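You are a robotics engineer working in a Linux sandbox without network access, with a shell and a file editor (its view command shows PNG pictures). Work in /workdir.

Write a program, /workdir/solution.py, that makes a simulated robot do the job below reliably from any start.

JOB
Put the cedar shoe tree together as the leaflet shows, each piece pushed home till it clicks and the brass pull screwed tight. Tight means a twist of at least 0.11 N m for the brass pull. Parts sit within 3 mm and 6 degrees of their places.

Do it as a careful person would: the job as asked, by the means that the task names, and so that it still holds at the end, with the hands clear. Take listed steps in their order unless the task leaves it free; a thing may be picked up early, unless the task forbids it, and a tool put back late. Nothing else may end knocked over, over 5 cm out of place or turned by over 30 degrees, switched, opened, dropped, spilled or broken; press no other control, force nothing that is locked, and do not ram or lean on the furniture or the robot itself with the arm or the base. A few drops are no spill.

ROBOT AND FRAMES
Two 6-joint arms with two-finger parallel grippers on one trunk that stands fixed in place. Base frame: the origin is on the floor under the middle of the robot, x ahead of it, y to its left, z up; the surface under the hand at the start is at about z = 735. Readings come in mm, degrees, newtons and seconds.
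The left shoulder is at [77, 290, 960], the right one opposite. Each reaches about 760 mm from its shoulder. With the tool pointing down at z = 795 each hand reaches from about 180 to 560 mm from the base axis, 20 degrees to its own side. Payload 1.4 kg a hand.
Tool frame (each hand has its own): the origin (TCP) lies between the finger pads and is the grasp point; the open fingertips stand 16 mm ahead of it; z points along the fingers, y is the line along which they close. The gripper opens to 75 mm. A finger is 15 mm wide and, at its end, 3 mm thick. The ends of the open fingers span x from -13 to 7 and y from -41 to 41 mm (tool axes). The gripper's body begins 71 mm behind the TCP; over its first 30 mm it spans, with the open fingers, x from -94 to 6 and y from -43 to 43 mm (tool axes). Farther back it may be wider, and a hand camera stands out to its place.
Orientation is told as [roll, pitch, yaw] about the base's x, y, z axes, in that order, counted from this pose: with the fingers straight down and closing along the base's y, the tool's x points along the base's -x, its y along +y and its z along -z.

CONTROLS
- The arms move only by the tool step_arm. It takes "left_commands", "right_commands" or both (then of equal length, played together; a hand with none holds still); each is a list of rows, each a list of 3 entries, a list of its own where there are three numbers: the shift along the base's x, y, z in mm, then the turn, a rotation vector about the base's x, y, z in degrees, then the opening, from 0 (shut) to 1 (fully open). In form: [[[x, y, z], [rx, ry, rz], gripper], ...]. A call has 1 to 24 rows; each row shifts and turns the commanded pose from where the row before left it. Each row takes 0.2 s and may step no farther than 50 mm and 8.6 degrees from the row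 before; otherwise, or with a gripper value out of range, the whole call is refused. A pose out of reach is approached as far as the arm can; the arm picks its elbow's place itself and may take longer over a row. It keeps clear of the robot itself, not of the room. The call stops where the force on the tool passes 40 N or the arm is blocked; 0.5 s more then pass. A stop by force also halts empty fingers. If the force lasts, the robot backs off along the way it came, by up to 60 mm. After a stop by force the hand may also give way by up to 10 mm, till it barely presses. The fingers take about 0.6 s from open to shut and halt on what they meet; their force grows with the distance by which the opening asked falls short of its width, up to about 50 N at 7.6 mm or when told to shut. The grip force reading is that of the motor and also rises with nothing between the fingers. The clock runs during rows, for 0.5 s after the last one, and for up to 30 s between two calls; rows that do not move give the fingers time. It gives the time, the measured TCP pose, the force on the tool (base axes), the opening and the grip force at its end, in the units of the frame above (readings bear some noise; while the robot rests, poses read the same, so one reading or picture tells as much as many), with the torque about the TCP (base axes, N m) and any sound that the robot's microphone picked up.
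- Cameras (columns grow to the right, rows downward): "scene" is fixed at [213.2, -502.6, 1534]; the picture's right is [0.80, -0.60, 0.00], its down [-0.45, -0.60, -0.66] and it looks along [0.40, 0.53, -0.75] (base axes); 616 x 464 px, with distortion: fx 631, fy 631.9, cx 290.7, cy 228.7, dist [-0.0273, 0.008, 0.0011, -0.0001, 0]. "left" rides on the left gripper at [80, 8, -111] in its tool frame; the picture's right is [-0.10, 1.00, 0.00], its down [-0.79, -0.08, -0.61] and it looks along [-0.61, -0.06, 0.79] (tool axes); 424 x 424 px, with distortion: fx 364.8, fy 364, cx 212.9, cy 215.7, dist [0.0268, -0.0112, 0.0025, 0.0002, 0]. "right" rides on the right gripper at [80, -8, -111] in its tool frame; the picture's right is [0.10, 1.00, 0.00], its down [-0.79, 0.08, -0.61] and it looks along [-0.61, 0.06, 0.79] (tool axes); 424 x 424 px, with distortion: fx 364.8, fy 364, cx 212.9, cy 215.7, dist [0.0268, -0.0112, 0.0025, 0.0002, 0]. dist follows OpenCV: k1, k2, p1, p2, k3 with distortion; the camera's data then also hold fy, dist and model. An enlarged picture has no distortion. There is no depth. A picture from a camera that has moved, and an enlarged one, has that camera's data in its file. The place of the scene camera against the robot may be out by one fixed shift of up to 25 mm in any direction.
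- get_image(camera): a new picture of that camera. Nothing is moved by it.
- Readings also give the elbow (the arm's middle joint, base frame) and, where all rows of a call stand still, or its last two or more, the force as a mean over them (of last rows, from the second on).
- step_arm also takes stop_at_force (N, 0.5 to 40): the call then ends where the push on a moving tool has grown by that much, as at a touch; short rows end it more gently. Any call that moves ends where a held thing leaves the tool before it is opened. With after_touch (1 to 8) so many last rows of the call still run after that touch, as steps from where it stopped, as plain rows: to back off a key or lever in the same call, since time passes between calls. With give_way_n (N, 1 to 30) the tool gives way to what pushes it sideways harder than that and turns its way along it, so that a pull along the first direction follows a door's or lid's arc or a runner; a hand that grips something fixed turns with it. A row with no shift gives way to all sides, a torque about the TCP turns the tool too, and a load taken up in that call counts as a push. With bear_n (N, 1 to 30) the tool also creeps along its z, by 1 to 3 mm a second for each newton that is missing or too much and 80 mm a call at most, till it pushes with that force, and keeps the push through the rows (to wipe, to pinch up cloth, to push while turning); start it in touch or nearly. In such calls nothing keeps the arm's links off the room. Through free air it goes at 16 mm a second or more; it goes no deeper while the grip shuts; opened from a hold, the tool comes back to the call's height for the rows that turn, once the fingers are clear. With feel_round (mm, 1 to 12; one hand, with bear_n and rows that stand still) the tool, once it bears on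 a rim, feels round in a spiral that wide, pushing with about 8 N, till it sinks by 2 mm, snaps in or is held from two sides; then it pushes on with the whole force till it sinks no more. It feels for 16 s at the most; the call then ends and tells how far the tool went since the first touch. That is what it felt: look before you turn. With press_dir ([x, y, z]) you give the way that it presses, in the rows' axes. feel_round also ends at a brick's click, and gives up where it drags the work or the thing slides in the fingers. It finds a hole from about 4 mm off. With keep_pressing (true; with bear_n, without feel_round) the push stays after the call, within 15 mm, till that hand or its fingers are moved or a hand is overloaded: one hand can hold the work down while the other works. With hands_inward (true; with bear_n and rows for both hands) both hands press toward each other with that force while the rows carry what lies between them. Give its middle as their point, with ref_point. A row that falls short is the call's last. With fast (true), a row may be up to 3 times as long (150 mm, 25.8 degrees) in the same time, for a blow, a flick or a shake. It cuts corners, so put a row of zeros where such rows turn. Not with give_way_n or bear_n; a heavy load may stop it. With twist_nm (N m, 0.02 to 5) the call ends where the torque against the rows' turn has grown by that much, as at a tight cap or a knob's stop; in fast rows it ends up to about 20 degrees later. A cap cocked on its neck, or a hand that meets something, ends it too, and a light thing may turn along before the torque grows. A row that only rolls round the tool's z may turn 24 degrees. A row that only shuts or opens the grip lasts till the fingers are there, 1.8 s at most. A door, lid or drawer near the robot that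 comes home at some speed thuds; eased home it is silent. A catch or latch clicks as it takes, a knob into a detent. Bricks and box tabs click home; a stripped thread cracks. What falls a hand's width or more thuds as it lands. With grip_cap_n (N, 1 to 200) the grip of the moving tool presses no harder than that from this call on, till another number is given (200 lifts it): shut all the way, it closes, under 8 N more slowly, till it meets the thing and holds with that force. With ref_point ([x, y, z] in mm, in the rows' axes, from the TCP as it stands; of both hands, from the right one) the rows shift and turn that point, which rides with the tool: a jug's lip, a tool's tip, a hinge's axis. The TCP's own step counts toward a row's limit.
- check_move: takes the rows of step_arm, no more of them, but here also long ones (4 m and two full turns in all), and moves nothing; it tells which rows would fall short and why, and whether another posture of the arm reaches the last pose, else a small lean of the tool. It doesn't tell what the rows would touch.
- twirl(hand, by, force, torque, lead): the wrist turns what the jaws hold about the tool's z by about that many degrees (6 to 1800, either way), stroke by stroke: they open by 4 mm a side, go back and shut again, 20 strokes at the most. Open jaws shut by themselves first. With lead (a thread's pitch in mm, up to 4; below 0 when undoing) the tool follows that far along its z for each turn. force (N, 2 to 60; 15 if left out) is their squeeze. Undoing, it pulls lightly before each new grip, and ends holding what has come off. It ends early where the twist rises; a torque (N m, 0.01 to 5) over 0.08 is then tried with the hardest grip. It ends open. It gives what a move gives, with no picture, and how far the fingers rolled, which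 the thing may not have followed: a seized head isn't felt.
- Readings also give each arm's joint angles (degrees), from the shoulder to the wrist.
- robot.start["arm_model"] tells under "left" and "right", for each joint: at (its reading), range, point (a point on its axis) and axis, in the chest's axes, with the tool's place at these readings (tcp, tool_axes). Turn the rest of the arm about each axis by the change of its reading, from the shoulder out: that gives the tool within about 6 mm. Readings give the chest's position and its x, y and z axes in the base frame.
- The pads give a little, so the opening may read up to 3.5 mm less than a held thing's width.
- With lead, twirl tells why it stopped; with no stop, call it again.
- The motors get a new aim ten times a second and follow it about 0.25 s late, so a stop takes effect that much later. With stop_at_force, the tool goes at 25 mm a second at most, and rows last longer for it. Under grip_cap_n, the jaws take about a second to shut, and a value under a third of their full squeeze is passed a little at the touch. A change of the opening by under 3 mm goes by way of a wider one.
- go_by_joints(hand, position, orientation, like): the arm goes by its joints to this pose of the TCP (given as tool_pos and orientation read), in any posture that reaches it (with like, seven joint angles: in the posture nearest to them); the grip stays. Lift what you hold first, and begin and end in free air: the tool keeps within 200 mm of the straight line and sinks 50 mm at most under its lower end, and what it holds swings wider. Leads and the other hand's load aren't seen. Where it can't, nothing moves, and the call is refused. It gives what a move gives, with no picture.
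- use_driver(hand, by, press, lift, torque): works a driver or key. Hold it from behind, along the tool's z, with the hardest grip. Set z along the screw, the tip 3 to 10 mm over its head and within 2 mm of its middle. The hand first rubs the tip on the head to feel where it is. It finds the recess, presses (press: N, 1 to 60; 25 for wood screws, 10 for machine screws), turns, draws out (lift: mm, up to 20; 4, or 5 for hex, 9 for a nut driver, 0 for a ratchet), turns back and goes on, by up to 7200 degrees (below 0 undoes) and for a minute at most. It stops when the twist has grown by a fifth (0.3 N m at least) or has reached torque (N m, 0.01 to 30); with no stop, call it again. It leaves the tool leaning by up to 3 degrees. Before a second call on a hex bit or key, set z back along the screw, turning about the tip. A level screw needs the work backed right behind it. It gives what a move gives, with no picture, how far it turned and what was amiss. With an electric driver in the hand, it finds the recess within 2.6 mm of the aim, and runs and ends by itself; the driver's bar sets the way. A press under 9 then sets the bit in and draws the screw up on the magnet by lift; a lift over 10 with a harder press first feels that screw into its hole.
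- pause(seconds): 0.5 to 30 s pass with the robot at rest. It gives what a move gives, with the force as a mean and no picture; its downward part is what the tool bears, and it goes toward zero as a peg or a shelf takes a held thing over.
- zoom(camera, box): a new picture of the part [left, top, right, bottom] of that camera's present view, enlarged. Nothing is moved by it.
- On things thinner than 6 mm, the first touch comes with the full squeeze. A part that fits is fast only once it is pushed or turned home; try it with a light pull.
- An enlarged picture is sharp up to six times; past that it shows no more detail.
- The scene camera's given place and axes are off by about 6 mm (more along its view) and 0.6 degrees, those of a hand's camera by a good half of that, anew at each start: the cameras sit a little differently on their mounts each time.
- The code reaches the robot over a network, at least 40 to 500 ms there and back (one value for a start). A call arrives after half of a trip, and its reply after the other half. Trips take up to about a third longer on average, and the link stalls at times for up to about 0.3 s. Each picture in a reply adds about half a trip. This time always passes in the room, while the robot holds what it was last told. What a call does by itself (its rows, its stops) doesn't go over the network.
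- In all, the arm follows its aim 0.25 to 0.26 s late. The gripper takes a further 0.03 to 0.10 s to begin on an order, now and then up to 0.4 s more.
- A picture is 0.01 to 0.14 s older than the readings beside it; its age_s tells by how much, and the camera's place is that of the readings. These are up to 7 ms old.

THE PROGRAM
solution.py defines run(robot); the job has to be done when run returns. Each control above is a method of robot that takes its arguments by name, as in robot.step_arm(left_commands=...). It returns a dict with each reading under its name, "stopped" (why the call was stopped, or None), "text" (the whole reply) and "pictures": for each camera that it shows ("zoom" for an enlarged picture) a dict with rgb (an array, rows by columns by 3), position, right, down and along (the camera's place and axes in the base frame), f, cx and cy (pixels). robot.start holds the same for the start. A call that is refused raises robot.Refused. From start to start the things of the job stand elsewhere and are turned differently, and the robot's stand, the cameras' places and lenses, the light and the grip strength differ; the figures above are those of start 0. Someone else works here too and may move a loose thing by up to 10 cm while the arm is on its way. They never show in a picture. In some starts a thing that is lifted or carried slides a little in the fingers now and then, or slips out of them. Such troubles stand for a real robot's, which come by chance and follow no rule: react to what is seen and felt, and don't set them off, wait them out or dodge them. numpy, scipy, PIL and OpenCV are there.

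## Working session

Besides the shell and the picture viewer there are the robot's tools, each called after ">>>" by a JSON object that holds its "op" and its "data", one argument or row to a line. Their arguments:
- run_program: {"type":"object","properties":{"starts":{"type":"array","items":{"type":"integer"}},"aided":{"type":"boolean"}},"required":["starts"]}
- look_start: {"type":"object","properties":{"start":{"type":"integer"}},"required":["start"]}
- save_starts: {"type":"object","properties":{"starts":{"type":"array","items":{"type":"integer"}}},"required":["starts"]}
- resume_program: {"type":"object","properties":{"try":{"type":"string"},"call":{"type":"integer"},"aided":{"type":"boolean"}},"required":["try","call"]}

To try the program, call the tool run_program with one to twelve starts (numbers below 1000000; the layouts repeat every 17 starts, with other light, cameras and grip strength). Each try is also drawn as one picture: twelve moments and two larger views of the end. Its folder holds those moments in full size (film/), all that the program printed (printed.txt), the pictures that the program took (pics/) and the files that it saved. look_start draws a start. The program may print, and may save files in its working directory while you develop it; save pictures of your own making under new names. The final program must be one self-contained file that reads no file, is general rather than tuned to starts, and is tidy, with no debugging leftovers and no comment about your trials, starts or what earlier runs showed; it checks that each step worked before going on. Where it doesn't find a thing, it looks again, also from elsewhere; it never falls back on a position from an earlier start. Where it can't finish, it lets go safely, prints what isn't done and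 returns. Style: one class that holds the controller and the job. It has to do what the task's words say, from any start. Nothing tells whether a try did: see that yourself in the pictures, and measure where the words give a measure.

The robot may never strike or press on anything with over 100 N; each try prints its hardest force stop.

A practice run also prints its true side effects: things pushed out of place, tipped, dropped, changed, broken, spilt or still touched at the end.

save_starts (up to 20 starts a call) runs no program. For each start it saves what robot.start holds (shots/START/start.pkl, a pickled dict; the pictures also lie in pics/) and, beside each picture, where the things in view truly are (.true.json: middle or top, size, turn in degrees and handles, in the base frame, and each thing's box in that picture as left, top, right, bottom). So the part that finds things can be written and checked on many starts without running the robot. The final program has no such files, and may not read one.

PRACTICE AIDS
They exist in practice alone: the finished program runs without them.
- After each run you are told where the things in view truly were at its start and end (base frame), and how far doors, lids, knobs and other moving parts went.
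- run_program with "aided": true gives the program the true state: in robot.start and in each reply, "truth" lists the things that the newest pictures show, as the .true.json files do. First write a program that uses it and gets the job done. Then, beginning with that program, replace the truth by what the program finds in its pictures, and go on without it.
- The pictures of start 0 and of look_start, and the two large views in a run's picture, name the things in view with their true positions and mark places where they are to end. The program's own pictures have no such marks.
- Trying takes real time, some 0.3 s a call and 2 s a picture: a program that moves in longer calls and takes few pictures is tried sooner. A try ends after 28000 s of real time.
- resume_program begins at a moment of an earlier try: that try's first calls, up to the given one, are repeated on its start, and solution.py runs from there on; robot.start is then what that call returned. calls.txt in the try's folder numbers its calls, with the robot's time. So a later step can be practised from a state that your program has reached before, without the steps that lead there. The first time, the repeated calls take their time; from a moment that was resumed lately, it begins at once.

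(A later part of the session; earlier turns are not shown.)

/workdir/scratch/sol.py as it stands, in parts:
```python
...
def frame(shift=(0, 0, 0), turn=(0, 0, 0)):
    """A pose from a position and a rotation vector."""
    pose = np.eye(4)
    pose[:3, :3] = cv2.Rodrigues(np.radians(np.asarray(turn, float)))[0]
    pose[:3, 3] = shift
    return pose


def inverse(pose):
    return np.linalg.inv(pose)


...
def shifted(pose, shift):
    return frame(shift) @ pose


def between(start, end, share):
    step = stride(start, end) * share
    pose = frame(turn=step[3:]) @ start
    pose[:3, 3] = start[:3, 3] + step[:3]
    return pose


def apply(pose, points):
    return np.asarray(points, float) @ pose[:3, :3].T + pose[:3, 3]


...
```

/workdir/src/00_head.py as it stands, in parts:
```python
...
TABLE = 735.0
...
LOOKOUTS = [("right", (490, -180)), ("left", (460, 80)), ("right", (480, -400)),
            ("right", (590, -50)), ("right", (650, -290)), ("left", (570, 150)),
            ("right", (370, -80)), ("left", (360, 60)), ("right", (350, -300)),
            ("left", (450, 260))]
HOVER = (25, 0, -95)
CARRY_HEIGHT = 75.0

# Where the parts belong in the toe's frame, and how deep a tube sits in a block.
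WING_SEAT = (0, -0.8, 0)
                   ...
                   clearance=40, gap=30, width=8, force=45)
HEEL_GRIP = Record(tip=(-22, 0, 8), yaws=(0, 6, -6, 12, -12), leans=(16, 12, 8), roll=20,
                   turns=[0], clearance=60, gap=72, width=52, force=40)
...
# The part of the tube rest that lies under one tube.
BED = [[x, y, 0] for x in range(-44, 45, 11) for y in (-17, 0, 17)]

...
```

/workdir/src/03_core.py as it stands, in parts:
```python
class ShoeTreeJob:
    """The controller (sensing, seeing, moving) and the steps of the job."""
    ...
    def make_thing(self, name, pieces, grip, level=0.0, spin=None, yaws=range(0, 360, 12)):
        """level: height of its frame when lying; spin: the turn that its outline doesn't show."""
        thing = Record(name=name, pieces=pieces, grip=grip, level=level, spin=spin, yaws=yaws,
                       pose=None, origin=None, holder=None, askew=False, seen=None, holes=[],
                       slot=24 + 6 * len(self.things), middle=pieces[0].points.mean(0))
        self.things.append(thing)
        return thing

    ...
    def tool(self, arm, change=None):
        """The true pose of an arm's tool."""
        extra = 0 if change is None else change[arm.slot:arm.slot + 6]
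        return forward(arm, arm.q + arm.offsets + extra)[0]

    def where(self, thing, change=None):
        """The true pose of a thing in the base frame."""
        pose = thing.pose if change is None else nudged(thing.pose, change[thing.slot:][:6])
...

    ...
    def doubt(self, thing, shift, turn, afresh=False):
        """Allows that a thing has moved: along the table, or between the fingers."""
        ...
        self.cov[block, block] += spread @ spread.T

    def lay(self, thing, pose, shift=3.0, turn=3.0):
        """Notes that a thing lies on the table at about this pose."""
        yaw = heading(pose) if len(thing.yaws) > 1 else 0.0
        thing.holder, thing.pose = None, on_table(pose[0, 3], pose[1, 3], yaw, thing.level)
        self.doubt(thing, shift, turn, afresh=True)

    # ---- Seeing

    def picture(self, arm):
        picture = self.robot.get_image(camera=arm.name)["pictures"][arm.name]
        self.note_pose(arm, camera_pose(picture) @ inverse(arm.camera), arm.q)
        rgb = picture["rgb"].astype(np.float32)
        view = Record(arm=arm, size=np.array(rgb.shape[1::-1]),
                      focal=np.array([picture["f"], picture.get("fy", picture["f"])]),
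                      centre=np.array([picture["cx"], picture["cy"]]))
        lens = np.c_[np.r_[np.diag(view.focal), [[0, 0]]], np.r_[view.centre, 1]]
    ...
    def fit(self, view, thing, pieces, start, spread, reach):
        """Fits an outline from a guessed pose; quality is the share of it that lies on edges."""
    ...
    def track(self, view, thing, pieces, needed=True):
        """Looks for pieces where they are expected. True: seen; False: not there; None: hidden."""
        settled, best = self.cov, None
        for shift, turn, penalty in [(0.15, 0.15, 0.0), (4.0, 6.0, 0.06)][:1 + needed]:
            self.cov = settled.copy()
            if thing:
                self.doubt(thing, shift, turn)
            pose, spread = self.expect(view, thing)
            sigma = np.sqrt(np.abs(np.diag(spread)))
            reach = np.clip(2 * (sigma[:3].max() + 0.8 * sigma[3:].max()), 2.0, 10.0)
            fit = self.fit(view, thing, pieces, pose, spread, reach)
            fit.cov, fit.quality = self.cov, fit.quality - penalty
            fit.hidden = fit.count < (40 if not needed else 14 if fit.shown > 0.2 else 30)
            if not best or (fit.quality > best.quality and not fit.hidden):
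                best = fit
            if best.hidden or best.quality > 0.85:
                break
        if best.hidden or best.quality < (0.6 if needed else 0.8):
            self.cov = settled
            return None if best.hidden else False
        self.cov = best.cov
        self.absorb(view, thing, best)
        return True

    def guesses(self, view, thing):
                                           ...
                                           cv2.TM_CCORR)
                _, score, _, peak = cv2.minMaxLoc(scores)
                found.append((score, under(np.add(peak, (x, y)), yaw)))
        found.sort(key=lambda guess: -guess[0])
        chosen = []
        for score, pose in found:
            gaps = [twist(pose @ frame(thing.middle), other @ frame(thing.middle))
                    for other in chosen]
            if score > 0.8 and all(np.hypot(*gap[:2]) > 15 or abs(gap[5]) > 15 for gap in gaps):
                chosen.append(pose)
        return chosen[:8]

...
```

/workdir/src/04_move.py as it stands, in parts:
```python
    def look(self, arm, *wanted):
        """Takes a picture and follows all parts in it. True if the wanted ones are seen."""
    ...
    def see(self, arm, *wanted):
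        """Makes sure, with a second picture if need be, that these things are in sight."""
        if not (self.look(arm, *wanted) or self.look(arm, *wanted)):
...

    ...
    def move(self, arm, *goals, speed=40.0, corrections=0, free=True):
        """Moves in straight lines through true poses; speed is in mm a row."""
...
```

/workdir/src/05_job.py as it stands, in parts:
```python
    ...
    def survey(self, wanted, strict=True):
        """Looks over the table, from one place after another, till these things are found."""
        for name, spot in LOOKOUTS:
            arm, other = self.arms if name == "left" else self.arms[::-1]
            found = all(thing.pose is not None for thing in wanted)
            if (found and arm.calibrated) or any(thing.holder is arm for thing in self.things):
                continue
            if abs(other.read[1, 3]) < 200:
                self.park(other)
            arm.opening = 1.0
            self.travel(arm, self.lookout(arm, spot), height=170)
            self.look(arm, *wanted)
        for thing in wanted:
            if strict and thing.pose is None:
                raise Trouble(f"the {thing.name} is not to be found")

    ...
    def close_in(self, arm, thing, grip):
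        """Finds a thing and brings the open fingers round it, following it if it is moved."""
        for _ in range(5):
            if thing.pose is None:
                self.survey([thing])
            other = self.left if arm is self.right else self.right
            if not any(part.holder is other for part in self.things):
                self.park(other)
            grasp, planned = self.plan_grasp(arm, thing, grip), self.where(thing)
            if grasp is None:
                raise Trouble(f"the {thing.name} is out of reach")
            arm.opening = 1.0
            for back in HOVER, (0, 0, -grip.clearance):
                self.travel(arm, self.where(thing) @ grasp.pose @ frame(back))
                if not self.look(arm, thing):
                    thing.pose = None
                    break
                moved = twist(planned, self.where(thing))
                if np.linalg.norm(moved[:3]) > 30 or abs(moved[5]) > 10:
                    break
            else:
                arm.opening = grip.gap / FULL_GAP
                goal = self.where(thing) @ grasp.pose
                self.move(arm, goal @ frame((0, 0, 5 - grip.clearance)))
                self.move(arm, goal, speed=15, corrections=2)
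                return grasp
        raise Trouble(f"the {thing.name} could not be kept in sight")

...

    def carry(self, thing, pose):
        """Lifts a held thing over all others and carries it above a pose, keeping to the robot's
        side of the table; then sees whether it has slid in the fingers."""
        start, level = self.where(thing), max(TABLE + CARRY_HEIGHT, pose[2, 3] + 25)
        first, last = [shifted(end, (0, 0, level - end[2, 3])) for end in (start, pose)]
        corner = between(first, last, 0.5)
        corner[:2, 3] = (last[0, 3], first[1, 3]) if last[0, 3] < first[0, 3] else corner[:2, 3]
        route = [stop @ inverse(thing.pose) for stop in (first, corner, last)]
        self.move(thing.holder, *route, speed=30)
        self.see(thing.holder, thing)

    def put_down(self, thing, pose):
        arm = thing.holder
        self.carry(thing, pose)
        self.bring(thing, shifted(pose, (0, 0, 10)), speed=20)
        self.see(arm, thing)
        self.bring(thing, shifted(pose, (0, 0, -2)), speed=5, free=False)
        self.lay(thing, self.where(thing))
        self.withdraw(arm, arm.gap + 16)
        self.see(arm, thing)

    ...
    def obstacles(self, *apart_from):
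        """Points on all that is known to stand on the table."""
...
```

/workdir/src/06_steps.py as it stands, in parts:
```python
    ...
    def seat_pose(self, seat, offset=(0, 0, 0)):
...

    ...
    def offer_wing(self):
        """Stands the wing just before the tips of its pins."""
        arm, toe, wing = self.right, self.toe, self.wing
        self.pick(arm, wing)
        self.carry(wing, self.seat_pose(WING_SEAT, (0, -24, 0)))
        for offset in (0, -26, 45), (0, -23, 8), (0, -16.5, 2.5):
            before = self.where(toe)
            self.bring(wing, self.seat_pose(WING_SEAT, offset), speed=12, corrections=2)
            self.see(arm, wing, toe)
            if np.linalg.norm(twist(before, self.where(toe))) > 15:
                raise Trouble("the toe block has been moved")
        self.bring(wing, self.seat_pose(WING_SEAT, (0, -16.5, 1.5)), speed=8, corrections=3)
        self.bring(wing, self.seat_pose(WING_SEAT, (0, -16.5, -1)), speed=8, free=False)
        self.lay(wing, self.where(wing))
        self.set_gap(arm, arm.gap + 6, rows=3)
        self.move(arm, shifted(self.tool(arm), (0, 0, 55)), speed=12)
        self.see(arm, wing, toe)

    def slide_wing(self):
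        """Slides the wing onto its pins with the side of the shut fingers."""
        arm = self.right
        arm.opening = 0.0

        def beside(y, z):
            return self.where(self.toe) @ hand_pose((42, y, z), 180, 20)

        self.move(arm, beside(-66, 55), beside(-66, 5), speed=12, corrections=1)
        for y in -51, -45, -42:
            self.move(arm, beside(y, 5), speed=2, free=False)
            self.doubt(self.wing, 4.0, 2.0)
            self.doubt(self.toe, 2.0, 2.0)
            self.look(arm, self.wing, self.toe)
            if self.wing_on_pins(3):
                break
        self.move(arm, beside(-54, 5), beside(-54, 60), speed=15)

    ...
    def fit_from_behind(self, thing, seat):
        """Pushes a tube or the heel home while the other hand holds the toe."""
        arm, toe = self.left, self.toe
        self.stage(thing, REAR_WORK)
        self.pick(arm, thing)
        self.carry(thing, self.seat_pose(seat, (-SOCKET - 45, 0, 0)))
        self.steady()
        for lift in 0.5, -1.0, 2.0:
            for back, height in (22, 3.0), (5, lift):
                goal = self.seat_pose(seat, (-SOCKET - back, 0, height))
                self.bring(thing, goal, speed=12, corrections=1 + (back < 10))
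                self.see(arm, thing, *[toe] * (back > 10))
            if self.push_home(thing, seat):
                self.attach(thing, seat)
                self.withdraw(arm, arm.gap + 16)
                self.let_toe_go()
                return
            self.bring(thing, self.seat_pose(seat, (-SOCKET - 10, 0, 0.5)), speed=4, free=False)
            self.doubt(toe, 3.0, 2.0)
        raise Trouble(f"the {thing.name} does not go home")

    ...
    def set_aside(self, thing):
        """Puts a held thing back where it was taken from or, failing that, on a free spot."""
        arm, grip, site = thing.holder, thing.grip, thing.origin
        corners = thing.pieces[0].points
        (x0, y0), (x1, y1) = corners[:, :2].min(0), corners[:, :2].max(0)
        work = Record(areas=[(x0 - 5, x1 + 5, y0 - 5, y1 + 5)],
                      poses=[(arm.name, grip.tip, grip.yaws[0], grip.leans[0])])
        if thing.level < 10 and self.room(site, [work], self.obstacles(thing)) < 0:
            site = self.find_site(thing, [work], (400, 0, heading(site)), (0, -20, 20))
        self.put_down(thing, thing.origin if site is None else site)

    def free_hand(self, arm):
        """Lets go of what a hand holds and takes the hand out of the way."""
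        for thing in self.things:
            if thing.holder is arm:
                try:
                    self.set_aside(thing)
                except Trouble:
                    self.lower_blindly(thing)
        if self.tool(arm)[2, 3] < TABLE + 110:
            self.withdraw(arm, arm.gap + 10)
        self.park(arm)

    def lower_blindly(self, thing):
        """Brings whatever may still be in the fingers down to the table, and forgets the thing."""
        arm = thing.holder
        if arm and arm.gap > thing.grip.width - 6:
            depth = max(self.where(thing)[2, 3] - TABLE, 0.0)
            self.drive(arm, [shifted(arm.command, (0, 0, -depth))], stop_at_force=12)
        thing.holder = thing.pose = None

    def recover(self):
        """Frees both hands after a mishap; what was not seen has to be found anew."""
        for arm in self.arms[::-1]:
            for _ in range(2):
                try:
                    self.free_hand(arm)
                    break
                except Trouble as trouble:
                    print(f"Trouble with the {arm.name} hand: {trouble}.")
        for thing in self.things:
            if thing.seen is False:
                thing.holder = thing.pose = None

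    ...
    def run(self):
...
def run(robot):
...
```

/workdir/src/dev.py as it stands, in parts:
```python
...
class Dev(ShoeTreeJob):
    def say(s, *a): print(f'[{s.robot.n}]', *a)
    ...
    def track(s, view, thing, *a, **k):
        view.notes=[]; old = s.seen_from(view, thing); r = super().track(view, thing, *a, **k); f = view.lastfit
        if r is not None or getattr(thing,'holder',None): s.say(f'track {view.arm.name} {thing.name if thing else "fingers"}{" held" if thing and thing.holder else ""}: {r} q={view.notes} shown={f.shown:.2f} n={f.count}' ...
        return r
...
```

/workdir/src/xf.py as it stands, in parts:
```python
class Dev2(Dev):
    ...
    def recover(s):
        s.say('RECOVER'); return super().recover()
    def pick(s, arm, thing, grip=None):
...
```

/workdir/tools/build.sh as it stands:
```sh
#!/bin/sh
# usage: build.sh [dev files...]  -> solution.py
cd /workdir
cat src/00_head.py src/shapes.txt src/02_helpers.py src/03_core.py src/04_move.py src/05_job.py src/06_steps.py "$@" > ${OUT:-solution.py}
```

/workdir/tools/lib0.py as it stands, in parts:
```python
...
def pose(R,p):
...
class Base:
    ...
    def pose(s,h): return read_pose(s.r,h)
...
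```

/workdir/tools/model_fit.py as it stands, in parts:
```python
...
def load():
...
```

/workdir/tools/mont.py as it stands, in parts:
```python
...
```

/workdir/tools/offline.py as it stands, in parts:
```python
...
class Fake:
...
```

View /workdir/scratch/a.png

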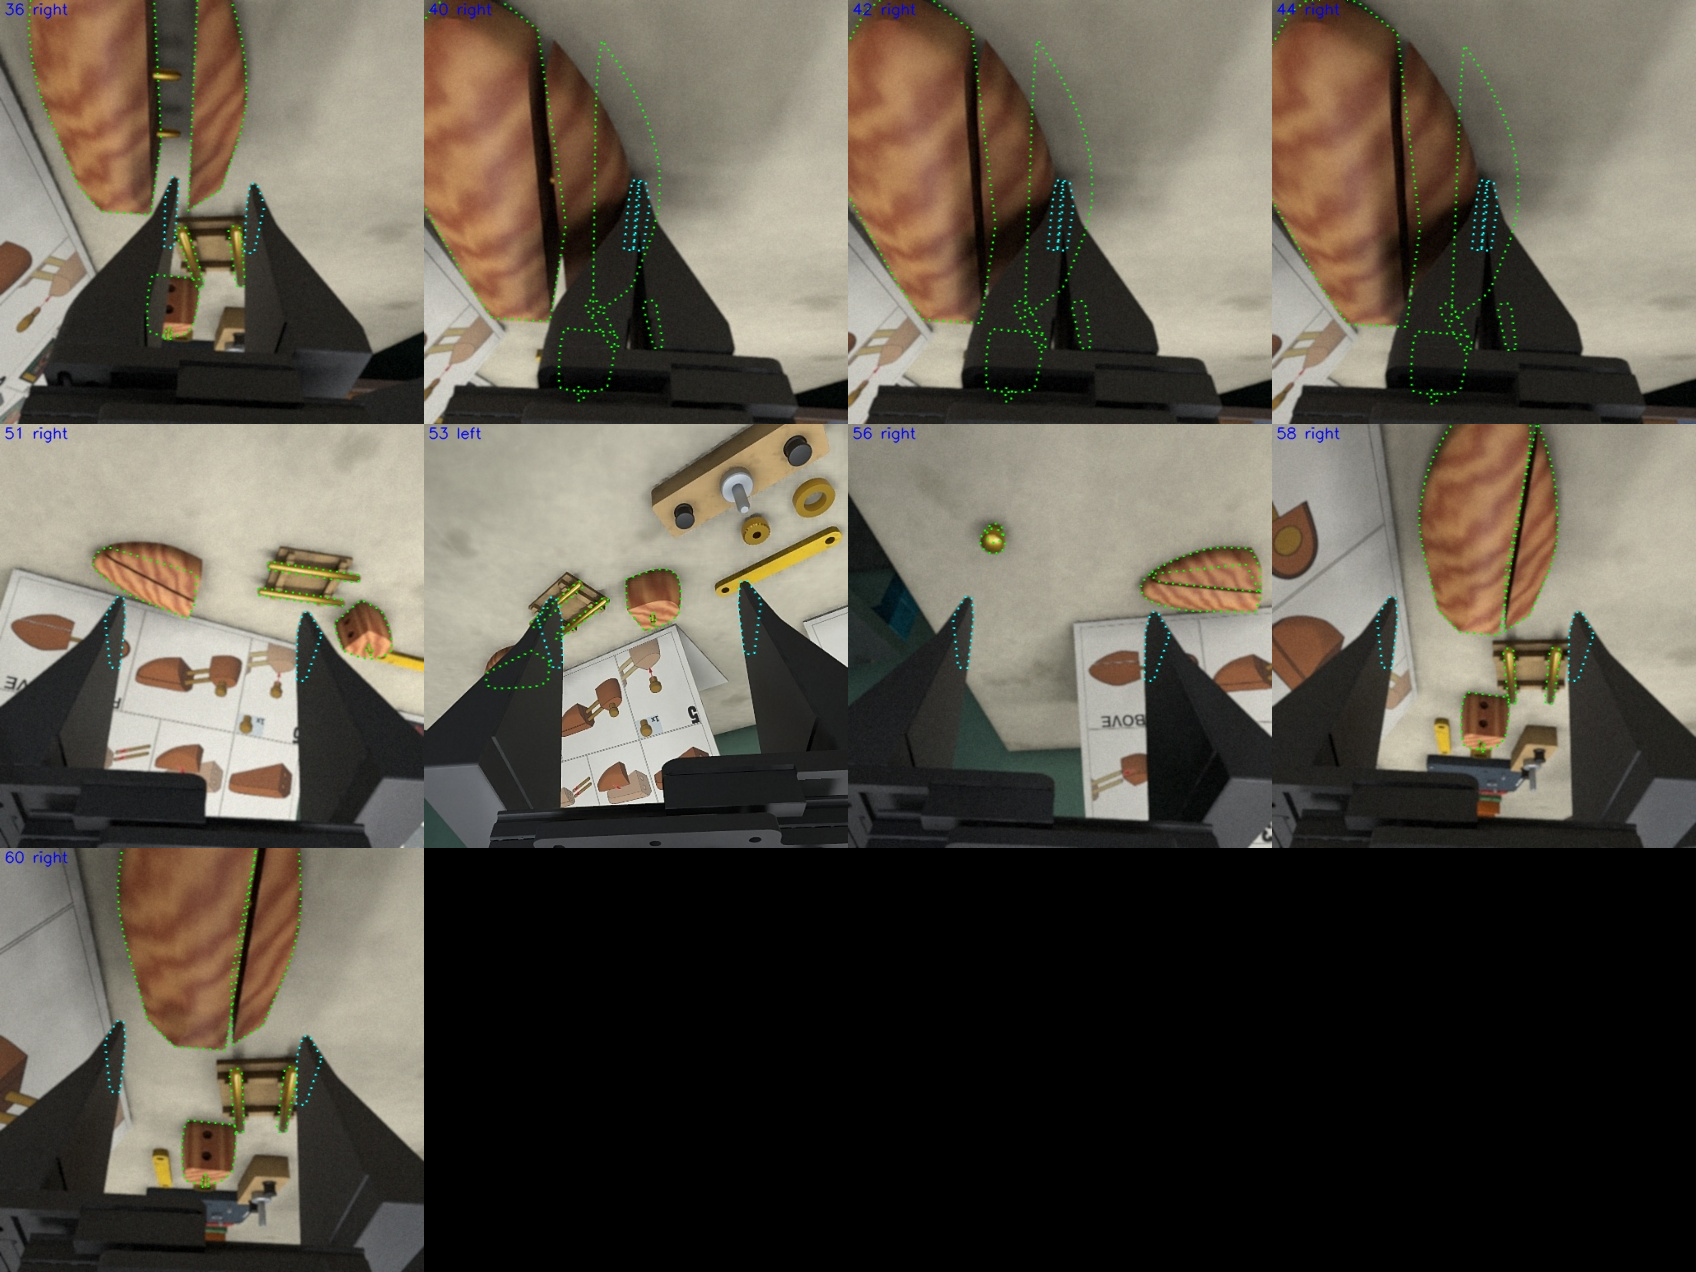

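```bash
cd /workdir; python3 tools/mont.py scratch/a.png 3 560 runs/024_start2/o{182,184,188,194,233,314}.jpg; grep -v "track .* True q=\[0.9\|track .* True q=\[1.0" runs/024_start3/printed.txt | cut -c1-170 | grep -v "tube\|heel" | sed -n '1,95p'
```

```text
[1] move left to [298.6 300.  940.9] miss [-1.7  1.2 -0.9  0.3  0.1  0.3]
[2] move right to [ 342.2 -221.3  984.9] miss [ 0.1  0.2 -0.8 -0.1  0.4  0.2]
[3] track right fingers: True q=[0.8, 0.8] shown=0.45 n=114 [-1.7  2.7  3.1  0.2  0.  -0.2] 
[3] detect right side wing: True (array([ 539.5, -126.3,  735. ]), -82) vs truth [6.9 7.2 0. ] 
[3] detect right brass pull: True (array([ 393.8, -115.5,  735. ]), 0) 
[4] move left to [318.3 158.  986.8] miss [ 0.9 -2.  -0.2 -0.3  0.1 -0.3]
[5] track left fingers: True q=[0.84, 0.84] shown=0.43 n=110 [ 12.1   5.3 -13.6  -0.1   0.1  -0.1] 
[5] detect left toe block: True (array([545.9,  27.3, 735. ]), -86) vs truth [13.6 19.2  0. ] 
[5] CHECKPOINT side_wing t 9.2
[5] wing misfit [143.   -2.2   0.    0.    0.    9. ]
[5] PICK right toe block
[6] move left to [298.6 300.  940.9] miss [ 0.1 -0.2 -0.3  0.2  0.1 -0.2]
[7] move right to [544.  -90.5 834.3] miss [ 1.8 -0.4 -0.1 -0.1 -0.2 -0.1]
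[8] track right toe block: True q=[0.79, 0.79] shown=0.90 n=213 [ 1.2  1.   2.8 -0.   0.1 -0.3] vs truth [2.9 4.3 0. ] 
[9] move right to [543.4 -50.  806.7] miss [-0.1 -1.4  1.   0.1 -0.2  0.2]
[11] move right to [542.8 -48.2 802. ] miss [ 1.3 -0.3  1.2  0.2 -0.1 -0.1]
[14] move right to [545.9 -29.5 755.8] miss [-0.1  1.6  0.3 -0.1 -0.1  0.2]
[15] gap right 0 -> 51.5 force 32.3
[16] PUT toe block [ 304. -100.  735.] -90
[17] move right to [ 315.  -142.8  831.2] miss [-2.3 -1.6 -2.3 -0.6  0.4 -0.3]
[19] move right to [ 314.8 -142.8  766.2] miss [-0.3  0.1 -1.6 -0.5  0.3  0.1]
[21] move right to [ 314.8 -142.7  754.2] miss [-0.6 -0.3  0.4 -0.1  0.2  0.3]
[22] gap right 67.5 -> 67.6 force 0.1
[23] move right to [ 312.8 -164.6  810.5] miss [ 2.9  0.4  0.9 -0.1 -0.3  0.1]
[24] move right to [ 315.6 -200.2  835. ] miss [ 0.9  0.3  2.  -0.  -0.5 -0.1]
[25] track right toe block: True q=[0.87] shown=1.00 n=242 [ 2.2  1.3 -0.7 -0.  -0.1  0.4] vs truth [2.8 3.6 0. ] 
[25] PICK right side wing
[26] move right to [ 519.9 -231.4  835.8] miss [ 1.2 -0.3  0.6  0.3 -0.2  0.2]
[28] move right to [ 512.7 -192.4  806.7] miss [-2.   0.7 -1.8  0.4  0.2 -0.1]
[30] move right to [ 512.3 -190.7  802. ] miss [ 0.1  1.4  2.   0.2 -0.1 -0.2]
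[33] move right to [ 509.4 -173.9  755. ] miss [ 0.1 -1.4 -1.9  0.1  0.  -0.3]
[34] gap right 0 -> 24.2 force 31.2
[35] track right brass pull: True q=[0.85] shown=0.72 n=83 [ 0.5 -0.8  0.2  0.  -0.  -0. ] 
[36] move right to [ 249.  -145.   828.2] miss [0.1 0.9 0.8 0.  0.3 0.5]
[40] move right to [ 246.  -144.8  798.3] miss [ 0.  -0.9 -1.  -0.1  0.  -0.2]
[44] move right to [ 248.9 -144.9  761.4] miss [ 0.4  0.7 -0.1  0.1 -0.  -0.2]
[45] track right toe block: True q=[0.86] shown=0.38 n=88 [-0.  -0.4 -0.4 -0.1 -0.   0.1] vs truth [-0.9  4.1  0. ] 
[46] move right to [ 255.4 -144.8  755.9] miss [ 0.7  0.6  0.3 -0.1 -0.1  0.2]
[47] track right toe block: True q=[0.82, 0.83] shown=0.38 n=86 [-0.3  0.3  0.3  0.1  0.   0.1] vs truth [-0.8  4.1  0. ] 
[51] move right to [ 255.5 -144.8  754.9] miss [ 1.9  0.4  0.8  0.1 -0.1  0.2]
[52] move right to [ 255.5 -144.8  752.4] miss [-1.4 -0.1  0.4 -0.   0.2 -0.1]
[53] gap right 30.2 -> 29.9 force 0.1
[54] move right to [ 252.6 -145.1  808.1] miss [-0.2  0.5  1.2  0.2 -0.2  0. ]
[55] wing misfit [  1.  -17.7   0.    0.    0.   -0.6]
[57] move right to [ 234.9 -149.2  755. ] miss [ 1.8  0.2 -0.3 -0.1 -0.1 -0.1]
[58] move right to [ 249.9 -149.   755. ] miss [-0.2 -0.2 -0.5 -0.1  0.2 -0.1]
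[59] track right toe block: True q=[0.87] shown=0.47 n=105 [ 1.2  0.5 -0.8 -0.1 -0.1 -0.2] vs truth [-0.2  3.7  0. ] 
[59] track right side wing: False q=[0.0, 0.0] shown=0.61 n=114  
[59] detect right side wing: False  
[59] wing misfit [  0.6 -18.7   0.    0.    0.   -0.5]
[60] move right to [ 256.7 -149.3  755. ] miss [-0.9 -0.9 -0.7 -0.   0.2  0.2]
[61] track right toe block: True q=[0.64, 0.64] shown=0.50 n=111 [ 0.2  0.3  0.1  0.  -0.   0.3] vs truth [-0.7  3.7  0. ] 
[61] track right side wing: False q=[0.0, 0.0] shown=0.56 n=104  
[61] detect right side wing: False  
[61] wing misfit [  0.3 -18.9   0.    0.    0.   -0.8]
[62] move right to [ 260.2 -149.6  755. ] miss [-2.5 -1.8 -0.9 -0.3  0.5 -0.2]
[63] track right toe block: True q=[0.62, 0.62] shown=0.52 n=116 [0.  1.7 0.3 0.  0.  0.3] vs truth [-1.   3.7  0. ] 
[63] track right side wing: False q=[0.0, 0.0] shown=0.57 n=105  
[63] detect right side wing: False  
[63] wing misfit [  0.1 -20.3   0.    0.    0.   -1.1]
[64] move right to [ 249.8 -150.2  810. ] miss [ 0.3 -0.3  0.7  0.2 -0.   0.1]
[64] wing misfit [  0.1 -20.3   0.    0.    0.   -1.1]
Trouble with the side wing: the side wing does not go onto its pins.
[64] RECOVER
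[65] gap right 10.0 -> 9.9 force 0.1
[66] move right to [ 250.8 -171.1  867.3] miss [ 0.7 -0.2 -0.4 -0.2 -0.1 -0.1]
[67] move right to [ 252.2 -206.8  891.2] miss [ 0.2  0.7 -0.5  0.1 -0.2 -0.1]
[68] move right to [ 298.6 -300.   940.9] miss [-0.1  0.8 -0.6  0.3  0.3  0. ]
[69] move right to [ 342.2 -221.3  984.9] miss [-0.7 -0.4 -0.3  0.2  0.2  0.1]
[71] move left to [318.3 158.  986.8] miss [ 0.7 -1.1  1.6 -0.2  0.3 -0.1]
[73] move left to [298.6 300.  940.9] miss [-0.3  0.9 -1.   0.3  0.1  0.1]
[74] move right to [ 342.5 -367.3  982. ] miss [-0.2 -0.5  0.9 -0.   0.1 -0.2]
[76] move right to [ 340.2 -167.8 1008.9] miss [ 0.8 -0.2 -0.1 -0.  -0.  -0. ]
[78] move right to [ 370.1 -294.8 1009.6] miss [ 0.7 -1.   0.  -0.1 -0.2 -0.2]
[80] move left to [ 352.5  214.  1000.3] miss [-1.7 -2.2 -0.2  0.1  0.  -0.1]
[81] detect left side wing: True (array([738.5, -36.7, 735. ]), -59) vs truth [466.1  62.5   0. ] 
[81] wing misfit [-51.1 444.7   0.    0.    0.   29.8]
[81] PICK right side wing
[82] move left to [298.6 300.  940.9] miss [ 0.  -0.5 -2.   0.   0.1  0. ]
Trouble with the side wing: the side wing is out of reach.
[82] RECOVER
[83] move right to [ 298.6 -300.   940.9] miss [-2.2  0.1 -2.  -0.1  0.4  0.1]
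[83] wing misfit [-51.1 444.7   0.    0.    0.   29.8]
[83] PICK right side wing
Trouble with the side wing: the side wing is out of reach.
[83] RECOVER
[83] wing misfit [-51.1 444.7   0.    0.    0.   29.8]
[83] PICK right side wing
Trouble with the side wing: the side wing is out of reach.
[83] RECOVER
[83] wing misfit [-51.1 444.7   0.    0.    0.   29.8]
[83] PICK right side wing
Trouble with the side wing: the side wing is out of reach.
[83] RECOVER
[83] RECOVER
```

View /workdir/scratch/a.png

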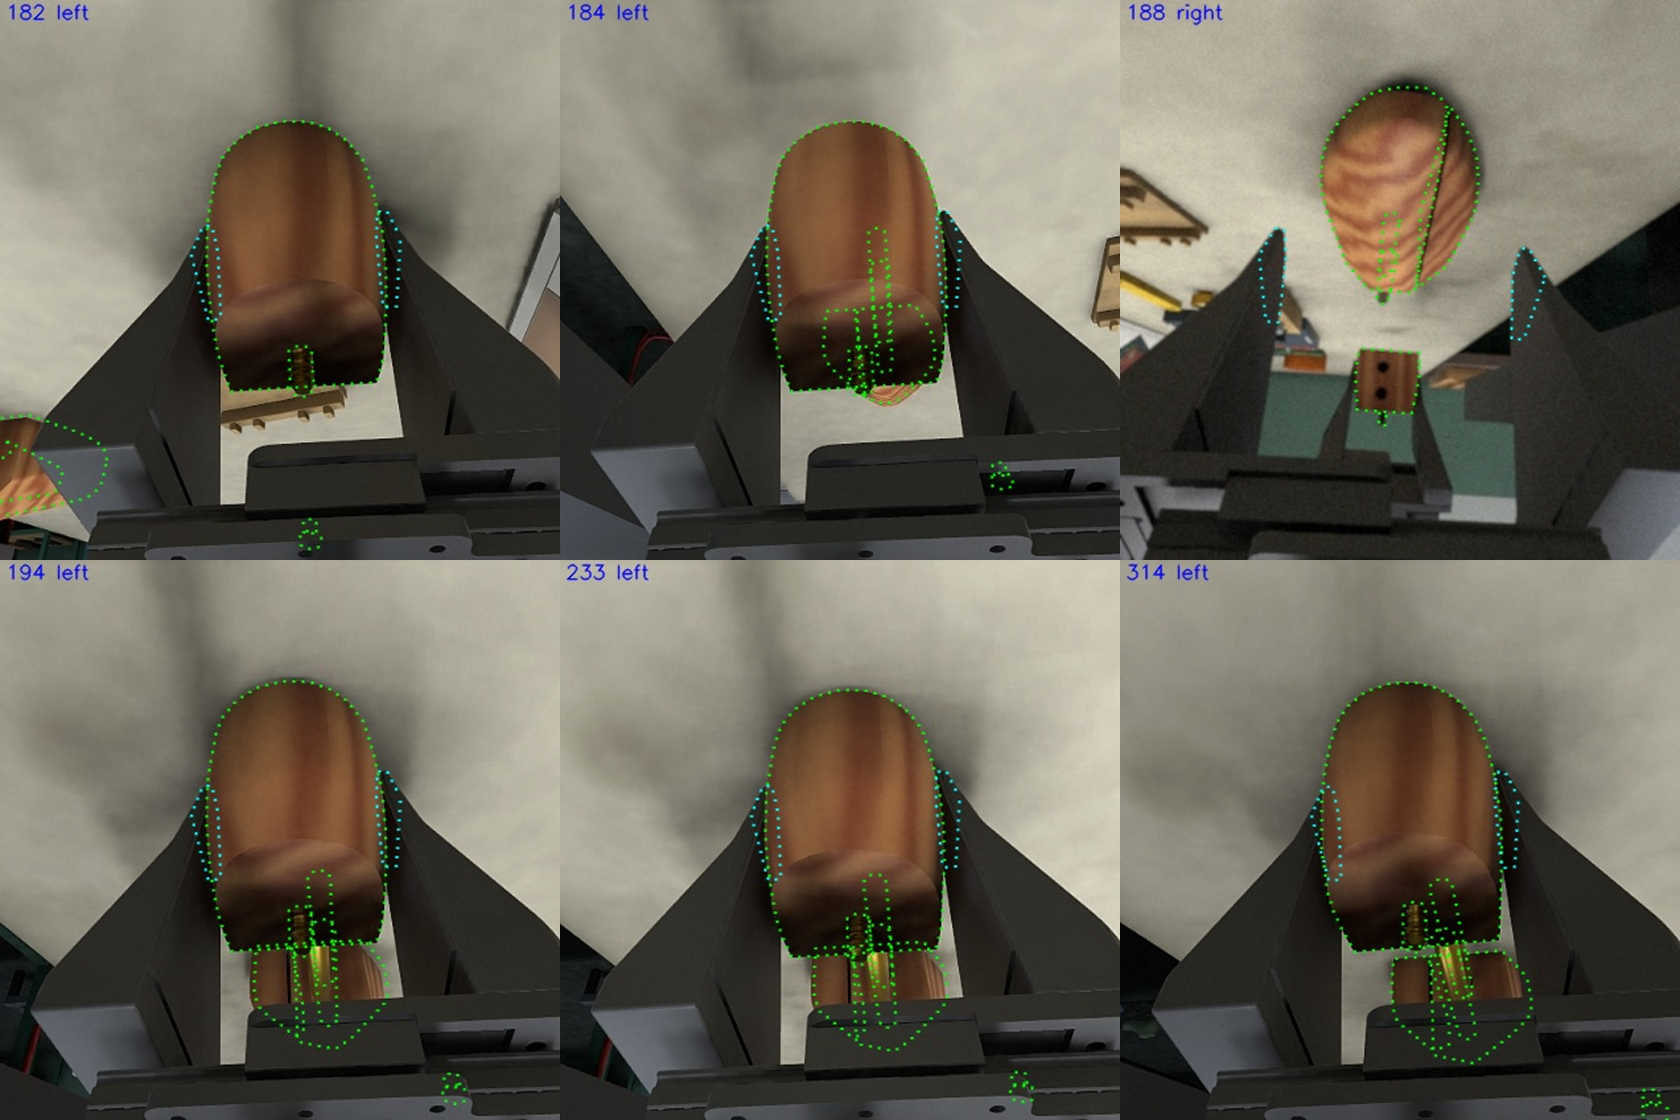

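```bash
cd /workdir; python3 - <<'E'
def sub(p,a,b,n=1):
    s=open(p).read(); assert s.count(a)>=1,(p,a); open(p,'w').write(s.replace(a,b))
H,C,M,J,S='src/00_head.py','src/03_core.py','src/04_move.py','src/05_job.py','src/06_steps.py'
sub(H,"tip=(-22, 0, 8), yaws=(0, 6, -6, 12, -12)","tip=(-20, 0, 12), yaws=(0, 6, -6, 12, -12)")
sub(H,"CARRY_HEIGHT = 75.0\n","FARTHEST = 700.0  # beyond this there is only the leaflet, with its drawings of the parts\n")
sub(C,"fit.count < (40 if not needed else 14 if fit.shown > 0.2 else 30)","fit.count < (40 if not needed else 14 if fit.shown > 0.2 else 20)")
sub(C,"return None if best.hidden else False","return None if best.hidden or (best.quality > 0.5 and not needed) else False")
sub(C,"True: seen; False: not there; None: hidden.","True: seen; False: gone; None: unclear.")
sub(C,"            if score > 0.8 and all(np.hypot(*gap[:2]) > 15 or abs(gap[5]) > 15 for gap in gaps):","""            new = all(np.hypot(*gap[:2]) > 15 or abs(gap[5]) > 15 for gap in gaps)
            if score > 0.8 and new and pose[0, 3] < FARTHEST:""")
sub(C,"pose=None, origin=None, holder=None,","pose=None, origin=None, last=None, holder=None,")
sub(C,'''    # ---- Seeing
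''','''    def forget(self, thing):
        """Notes that a thing has to be found anew, and where it was last."""
        if thing.pose is not None:
            thing.last = apply(self.where(thing), thing.middle)[:2]
        thing.holder = thing.pose = None

    # ---- Seeing
''')
sub(J,'''        for name, spot in LOOKOUTS:
''','''        lost = [thing.last for thing in wanted if thing.pose is None and thing.last is not None]
        for name, spot in [("left" if y > 0 else "right", (x, y)) for x, y in lost] + LOOKOUTS:
''')
sub(J,'''            if grasp is None:
                raise''','''            if grasp is None:
                self.forget(thing)
                raise''')
sub(J,'''                    thing.pose = None
                    break''','''                    self.forget(thing)
                    break''')
s=open(J).read(); i=s.index('    def carry('); k=s.index('    def put_down')
s=s[:i]+'''    def safe_level(self, thing, route):
        """The height at which a thing passes over all that stands along these poses."""
        points, corners = self.obstacles(thing), np.vstack([part.points for part in thing.pieces])
        low, high, level = corners.min(0), corners.max(0), TABLE + 12
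        for start, end in zip(route, route[1:]):
            for share in np.linspace(0, 1, 20):
                spots = apply(inverse(between(start, end, share)), points)[:, :2]
                under = ((spots > low[:2] - (10, 20)) & (spots < high[:2] + (10, 20))).all(1)
                level = max(level, points[under, 2].max(initial=0) + 25)
        return level - low[2]

    def carry(self, thing, pose):
        """Carries a held thing to above a pose, as low as the way allows and keeping to the
        robot's side of the table; then sees whether it has slid in the fingers."""
        start = self.where(thing)
        corner = between(start, pose, 0.5)
        if pose[0, 3] < start[0, 3]:
            corner[:2, 3] = pose[0, 3], start[1, 3]
        route = start, corner, pose
        level = max(self.safe_level(thing, route), start[2, 3], pose[2, 3] + 10)
        route = [shifted(stop, (0, 0, level - stop[2, 3])) @ inverse(thing.pose) for stop in route]
        self.move(thing.holder, *route, speed=30)
        self.see(thing.holder, thing)

'''+s[k:]
open(J,'w').write(s)
sub(H,"BED = [[x, y, 0] for x","BED = [[x, y, 4] for x")
sub(S,"for offset in (0, -26, 45), (0, -23, 8), (0, -16.5, 2.5):","for offset in (0, -25, 12), (0, -16.5, 2.5):")
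sub(S,"self.carry(wing, self.seat_pose(WING_SEAT, (0, -24, 0)))","self.carry(wing, self.seat_pose(WING_SEAT, (0, -28, 0)))")
sub(S,'''            self.doubt(self.wing, 4.0, 2.0)
''','''            finger = apply(inverse(self.where(self.wing)) @ self.tool(arm), (0, 0, 16))[1]
            self.wing.pose = self.wing.pose @ frame((0, max(0.0, finger + 45), 0))
            self.doubt(self.wing, 3.0, 2.0)
''')
sub(S,'''                self.see(arm, thing, *[toe] * (back > 10))
''','''                if not self.look(arm, thing, *[toe] * (back > 10)) and not thing.seen:
                    self.see(arm, thing)
                if toe.seen is False and back > 10:
                    self.see(arm, toe)
''')
sub(S,'''        arm, grip, site = thing.holder, thing.grip, thing.origin
''','''        arm, grip, site = thing.holder, thing.grip, thing.origin
        self.see(arm, thing)
''')
sub(S,"if self.tool(arm)[2, 3] < TABLE + 110:","if self.tool(arm)[2, 3] < TABLE + 85:")
sub(S,'''stop_at_force=12)
        thing.holder = thing.pose = None''','''stop_at_force=12)
        self.forget(thing)''')
sub(S,'''            if thing.seen is False:
                thing.holder = thing.pose = None''','''            if thing.seen is False:
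                self.forget(thing)''')
E
cat > scratch/t14.py <<'E'
__import__('sys').path.insert(0,'tools')
from offline import *
import cProfile,pstats
def go():
  for f in sys.argv[1:]:
    before,r=pickle.load(open(f,'rb')); job=ShoeTreeJob.__new__(ShoeTreeJob); job.__dict__.update(pickle.loads(before)); job.robot=Fake(r)
    t=time.time(); job.look(getattr(job,list(r['pictures'])[0]),job.toe); print(f,time.time()-t,[t.seen for t in job.things])
cProfile.run('go()','/tmp/prof'); pstats.Stats('/tmp/prof').sort_stats('cumtime').print_stats(22)
E
python3 scratch/t14.py runs/024_start2/v{010,012,058,103,194,233,272}.pkl | cut -c1-150
```

```text
runs/024_start2/v010.pkl 0.4017519950866699 [True, True, True, None, True, None]
runs/024_start2/v012.pkl 0.35490846633911133 [True, True, True, None, None, None]
runs/024_start2/v058.pkl 0.24264144897460938 [True, True, True, None, None, None]
runs/024_start2/v103.pkl 0.3439178466796875 [True, None, None, True, None]
runs/024_start2/v194.pkl 0.29502367973327637 [True, None, None]
runs/024_start2/v233.pkl 0.11097049713134766 [None, None, None]
runs/024_start2/v272.pkl 0.10169100761413574 [None, None, None]
Wed Dec 23 17:14:45 2026    /tmp/prof

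         874004 function calls (873587 primitive calls) in 1.874 seconds

   Ordered by: cumulative time
   List reduced from 244 to 22 due to restriction <22>

   ncalls  tottime  percall  cumtime  percall filename:lineno(function)
        1    0.000    0.000    1.874    1.874 {built-in method builtins.exec}
        1    0.000    0.000    1.874    1.874 <string>:1(<module>)
        1    0.003    0.003    1.874    1.874 /workdir/scratch/t14.py:4(go)
        7    0.001    0.000    1.849    0.264 /workdir/scratch/sol.py:700(look)
       34    0.002    0.000    1.671    0.049 /workdir/scratch/sol.py:588(track)
       38    0.015    0.000    1.075    0.028 /workdir/scratch/sol.py:553(fit)
      255    0.042    0.000    0.987    0.004 /workdir/scratch/sol.py:525(measure)
       77    0.006    0.000    0.582    0.008 /workdir/scratch/sol.py:435(sensitivity)
      419    0.351    0.001    0.558    0.001 /workdir/scratch/sol.py:302(covered)
     1471    0.006    0.000    0.414    0.000 /workdir/scratch/sol.py:430(seen_from)
     1509    0.008    0.000    0.352    0.000 /workdir/scratch/sol.py:425(camera)
     1704    0.094    0.000    0.347    0.000 /workdir/scratch/sol.py:224(forward)
     1690    0.005    0.000    0.345    0.000 /workdir/scratch/sol.py:415(tool)
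       38    0.001    0.000    0.302    0.008 /workdir/scratch/sol.py:583(expect)
       13    0.002    0.000    0.288    0.022 /workdir/scratch/sol.py:449(absorb)
    35116    0.206    0.000    0.206    0.000 {method 'reduce' of 'numpy.ufunc' objects}
      362    0.062    0.000    0.189    0.001 /workdir/scratch/sol.py:327(find_edges)
    15046    0.042    0.000    0.178    0.000 /workdir/scratch/sol.py:131(frame)
        7    0.001    0.000    0.176    0.025 /workdir/scratch/sol.py:496(picture)
     1431    0.005    0.000    0.165    0.000 /workdir/scratch/sol.py:147(twist)
     1452    0.039    0.000    0.126    0.000 /workdir/scratch/sol.py:143(rotvec)
```

```bash
cd /workdir; python3 - <<'E'
p='src/xf.py'; s=open(p).read()
s=s.replace("        s.say('RECOVER'); return super().recover()","        s.say('RECOVER'); s.mishaps = getattr(s, 'mishaps', 0) + 1\n        if s.robot.last['t'] > 620 or s.mishaps > 4: raise ValueError('dev limit')\n        return super().recover()")
open(p,'w').write(s)
p='src/dev.py'; s=open(p).read()
s=s.replace("if r is not None or getattr(thing,'holder',None):","if r is not None or getattr(thing,'holder',None) or (a[1:] and a[1]):")
open(p,'w').write(s)
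E
tools/build.sh src/dev.py src/xf.py; python3 -c "import ast;ast.parse(open('solution.py').read())"; nproc; df -h /workdir | tail -1
```

```text
2
/dev/vda        252G  2.0G   80G   3% /
```

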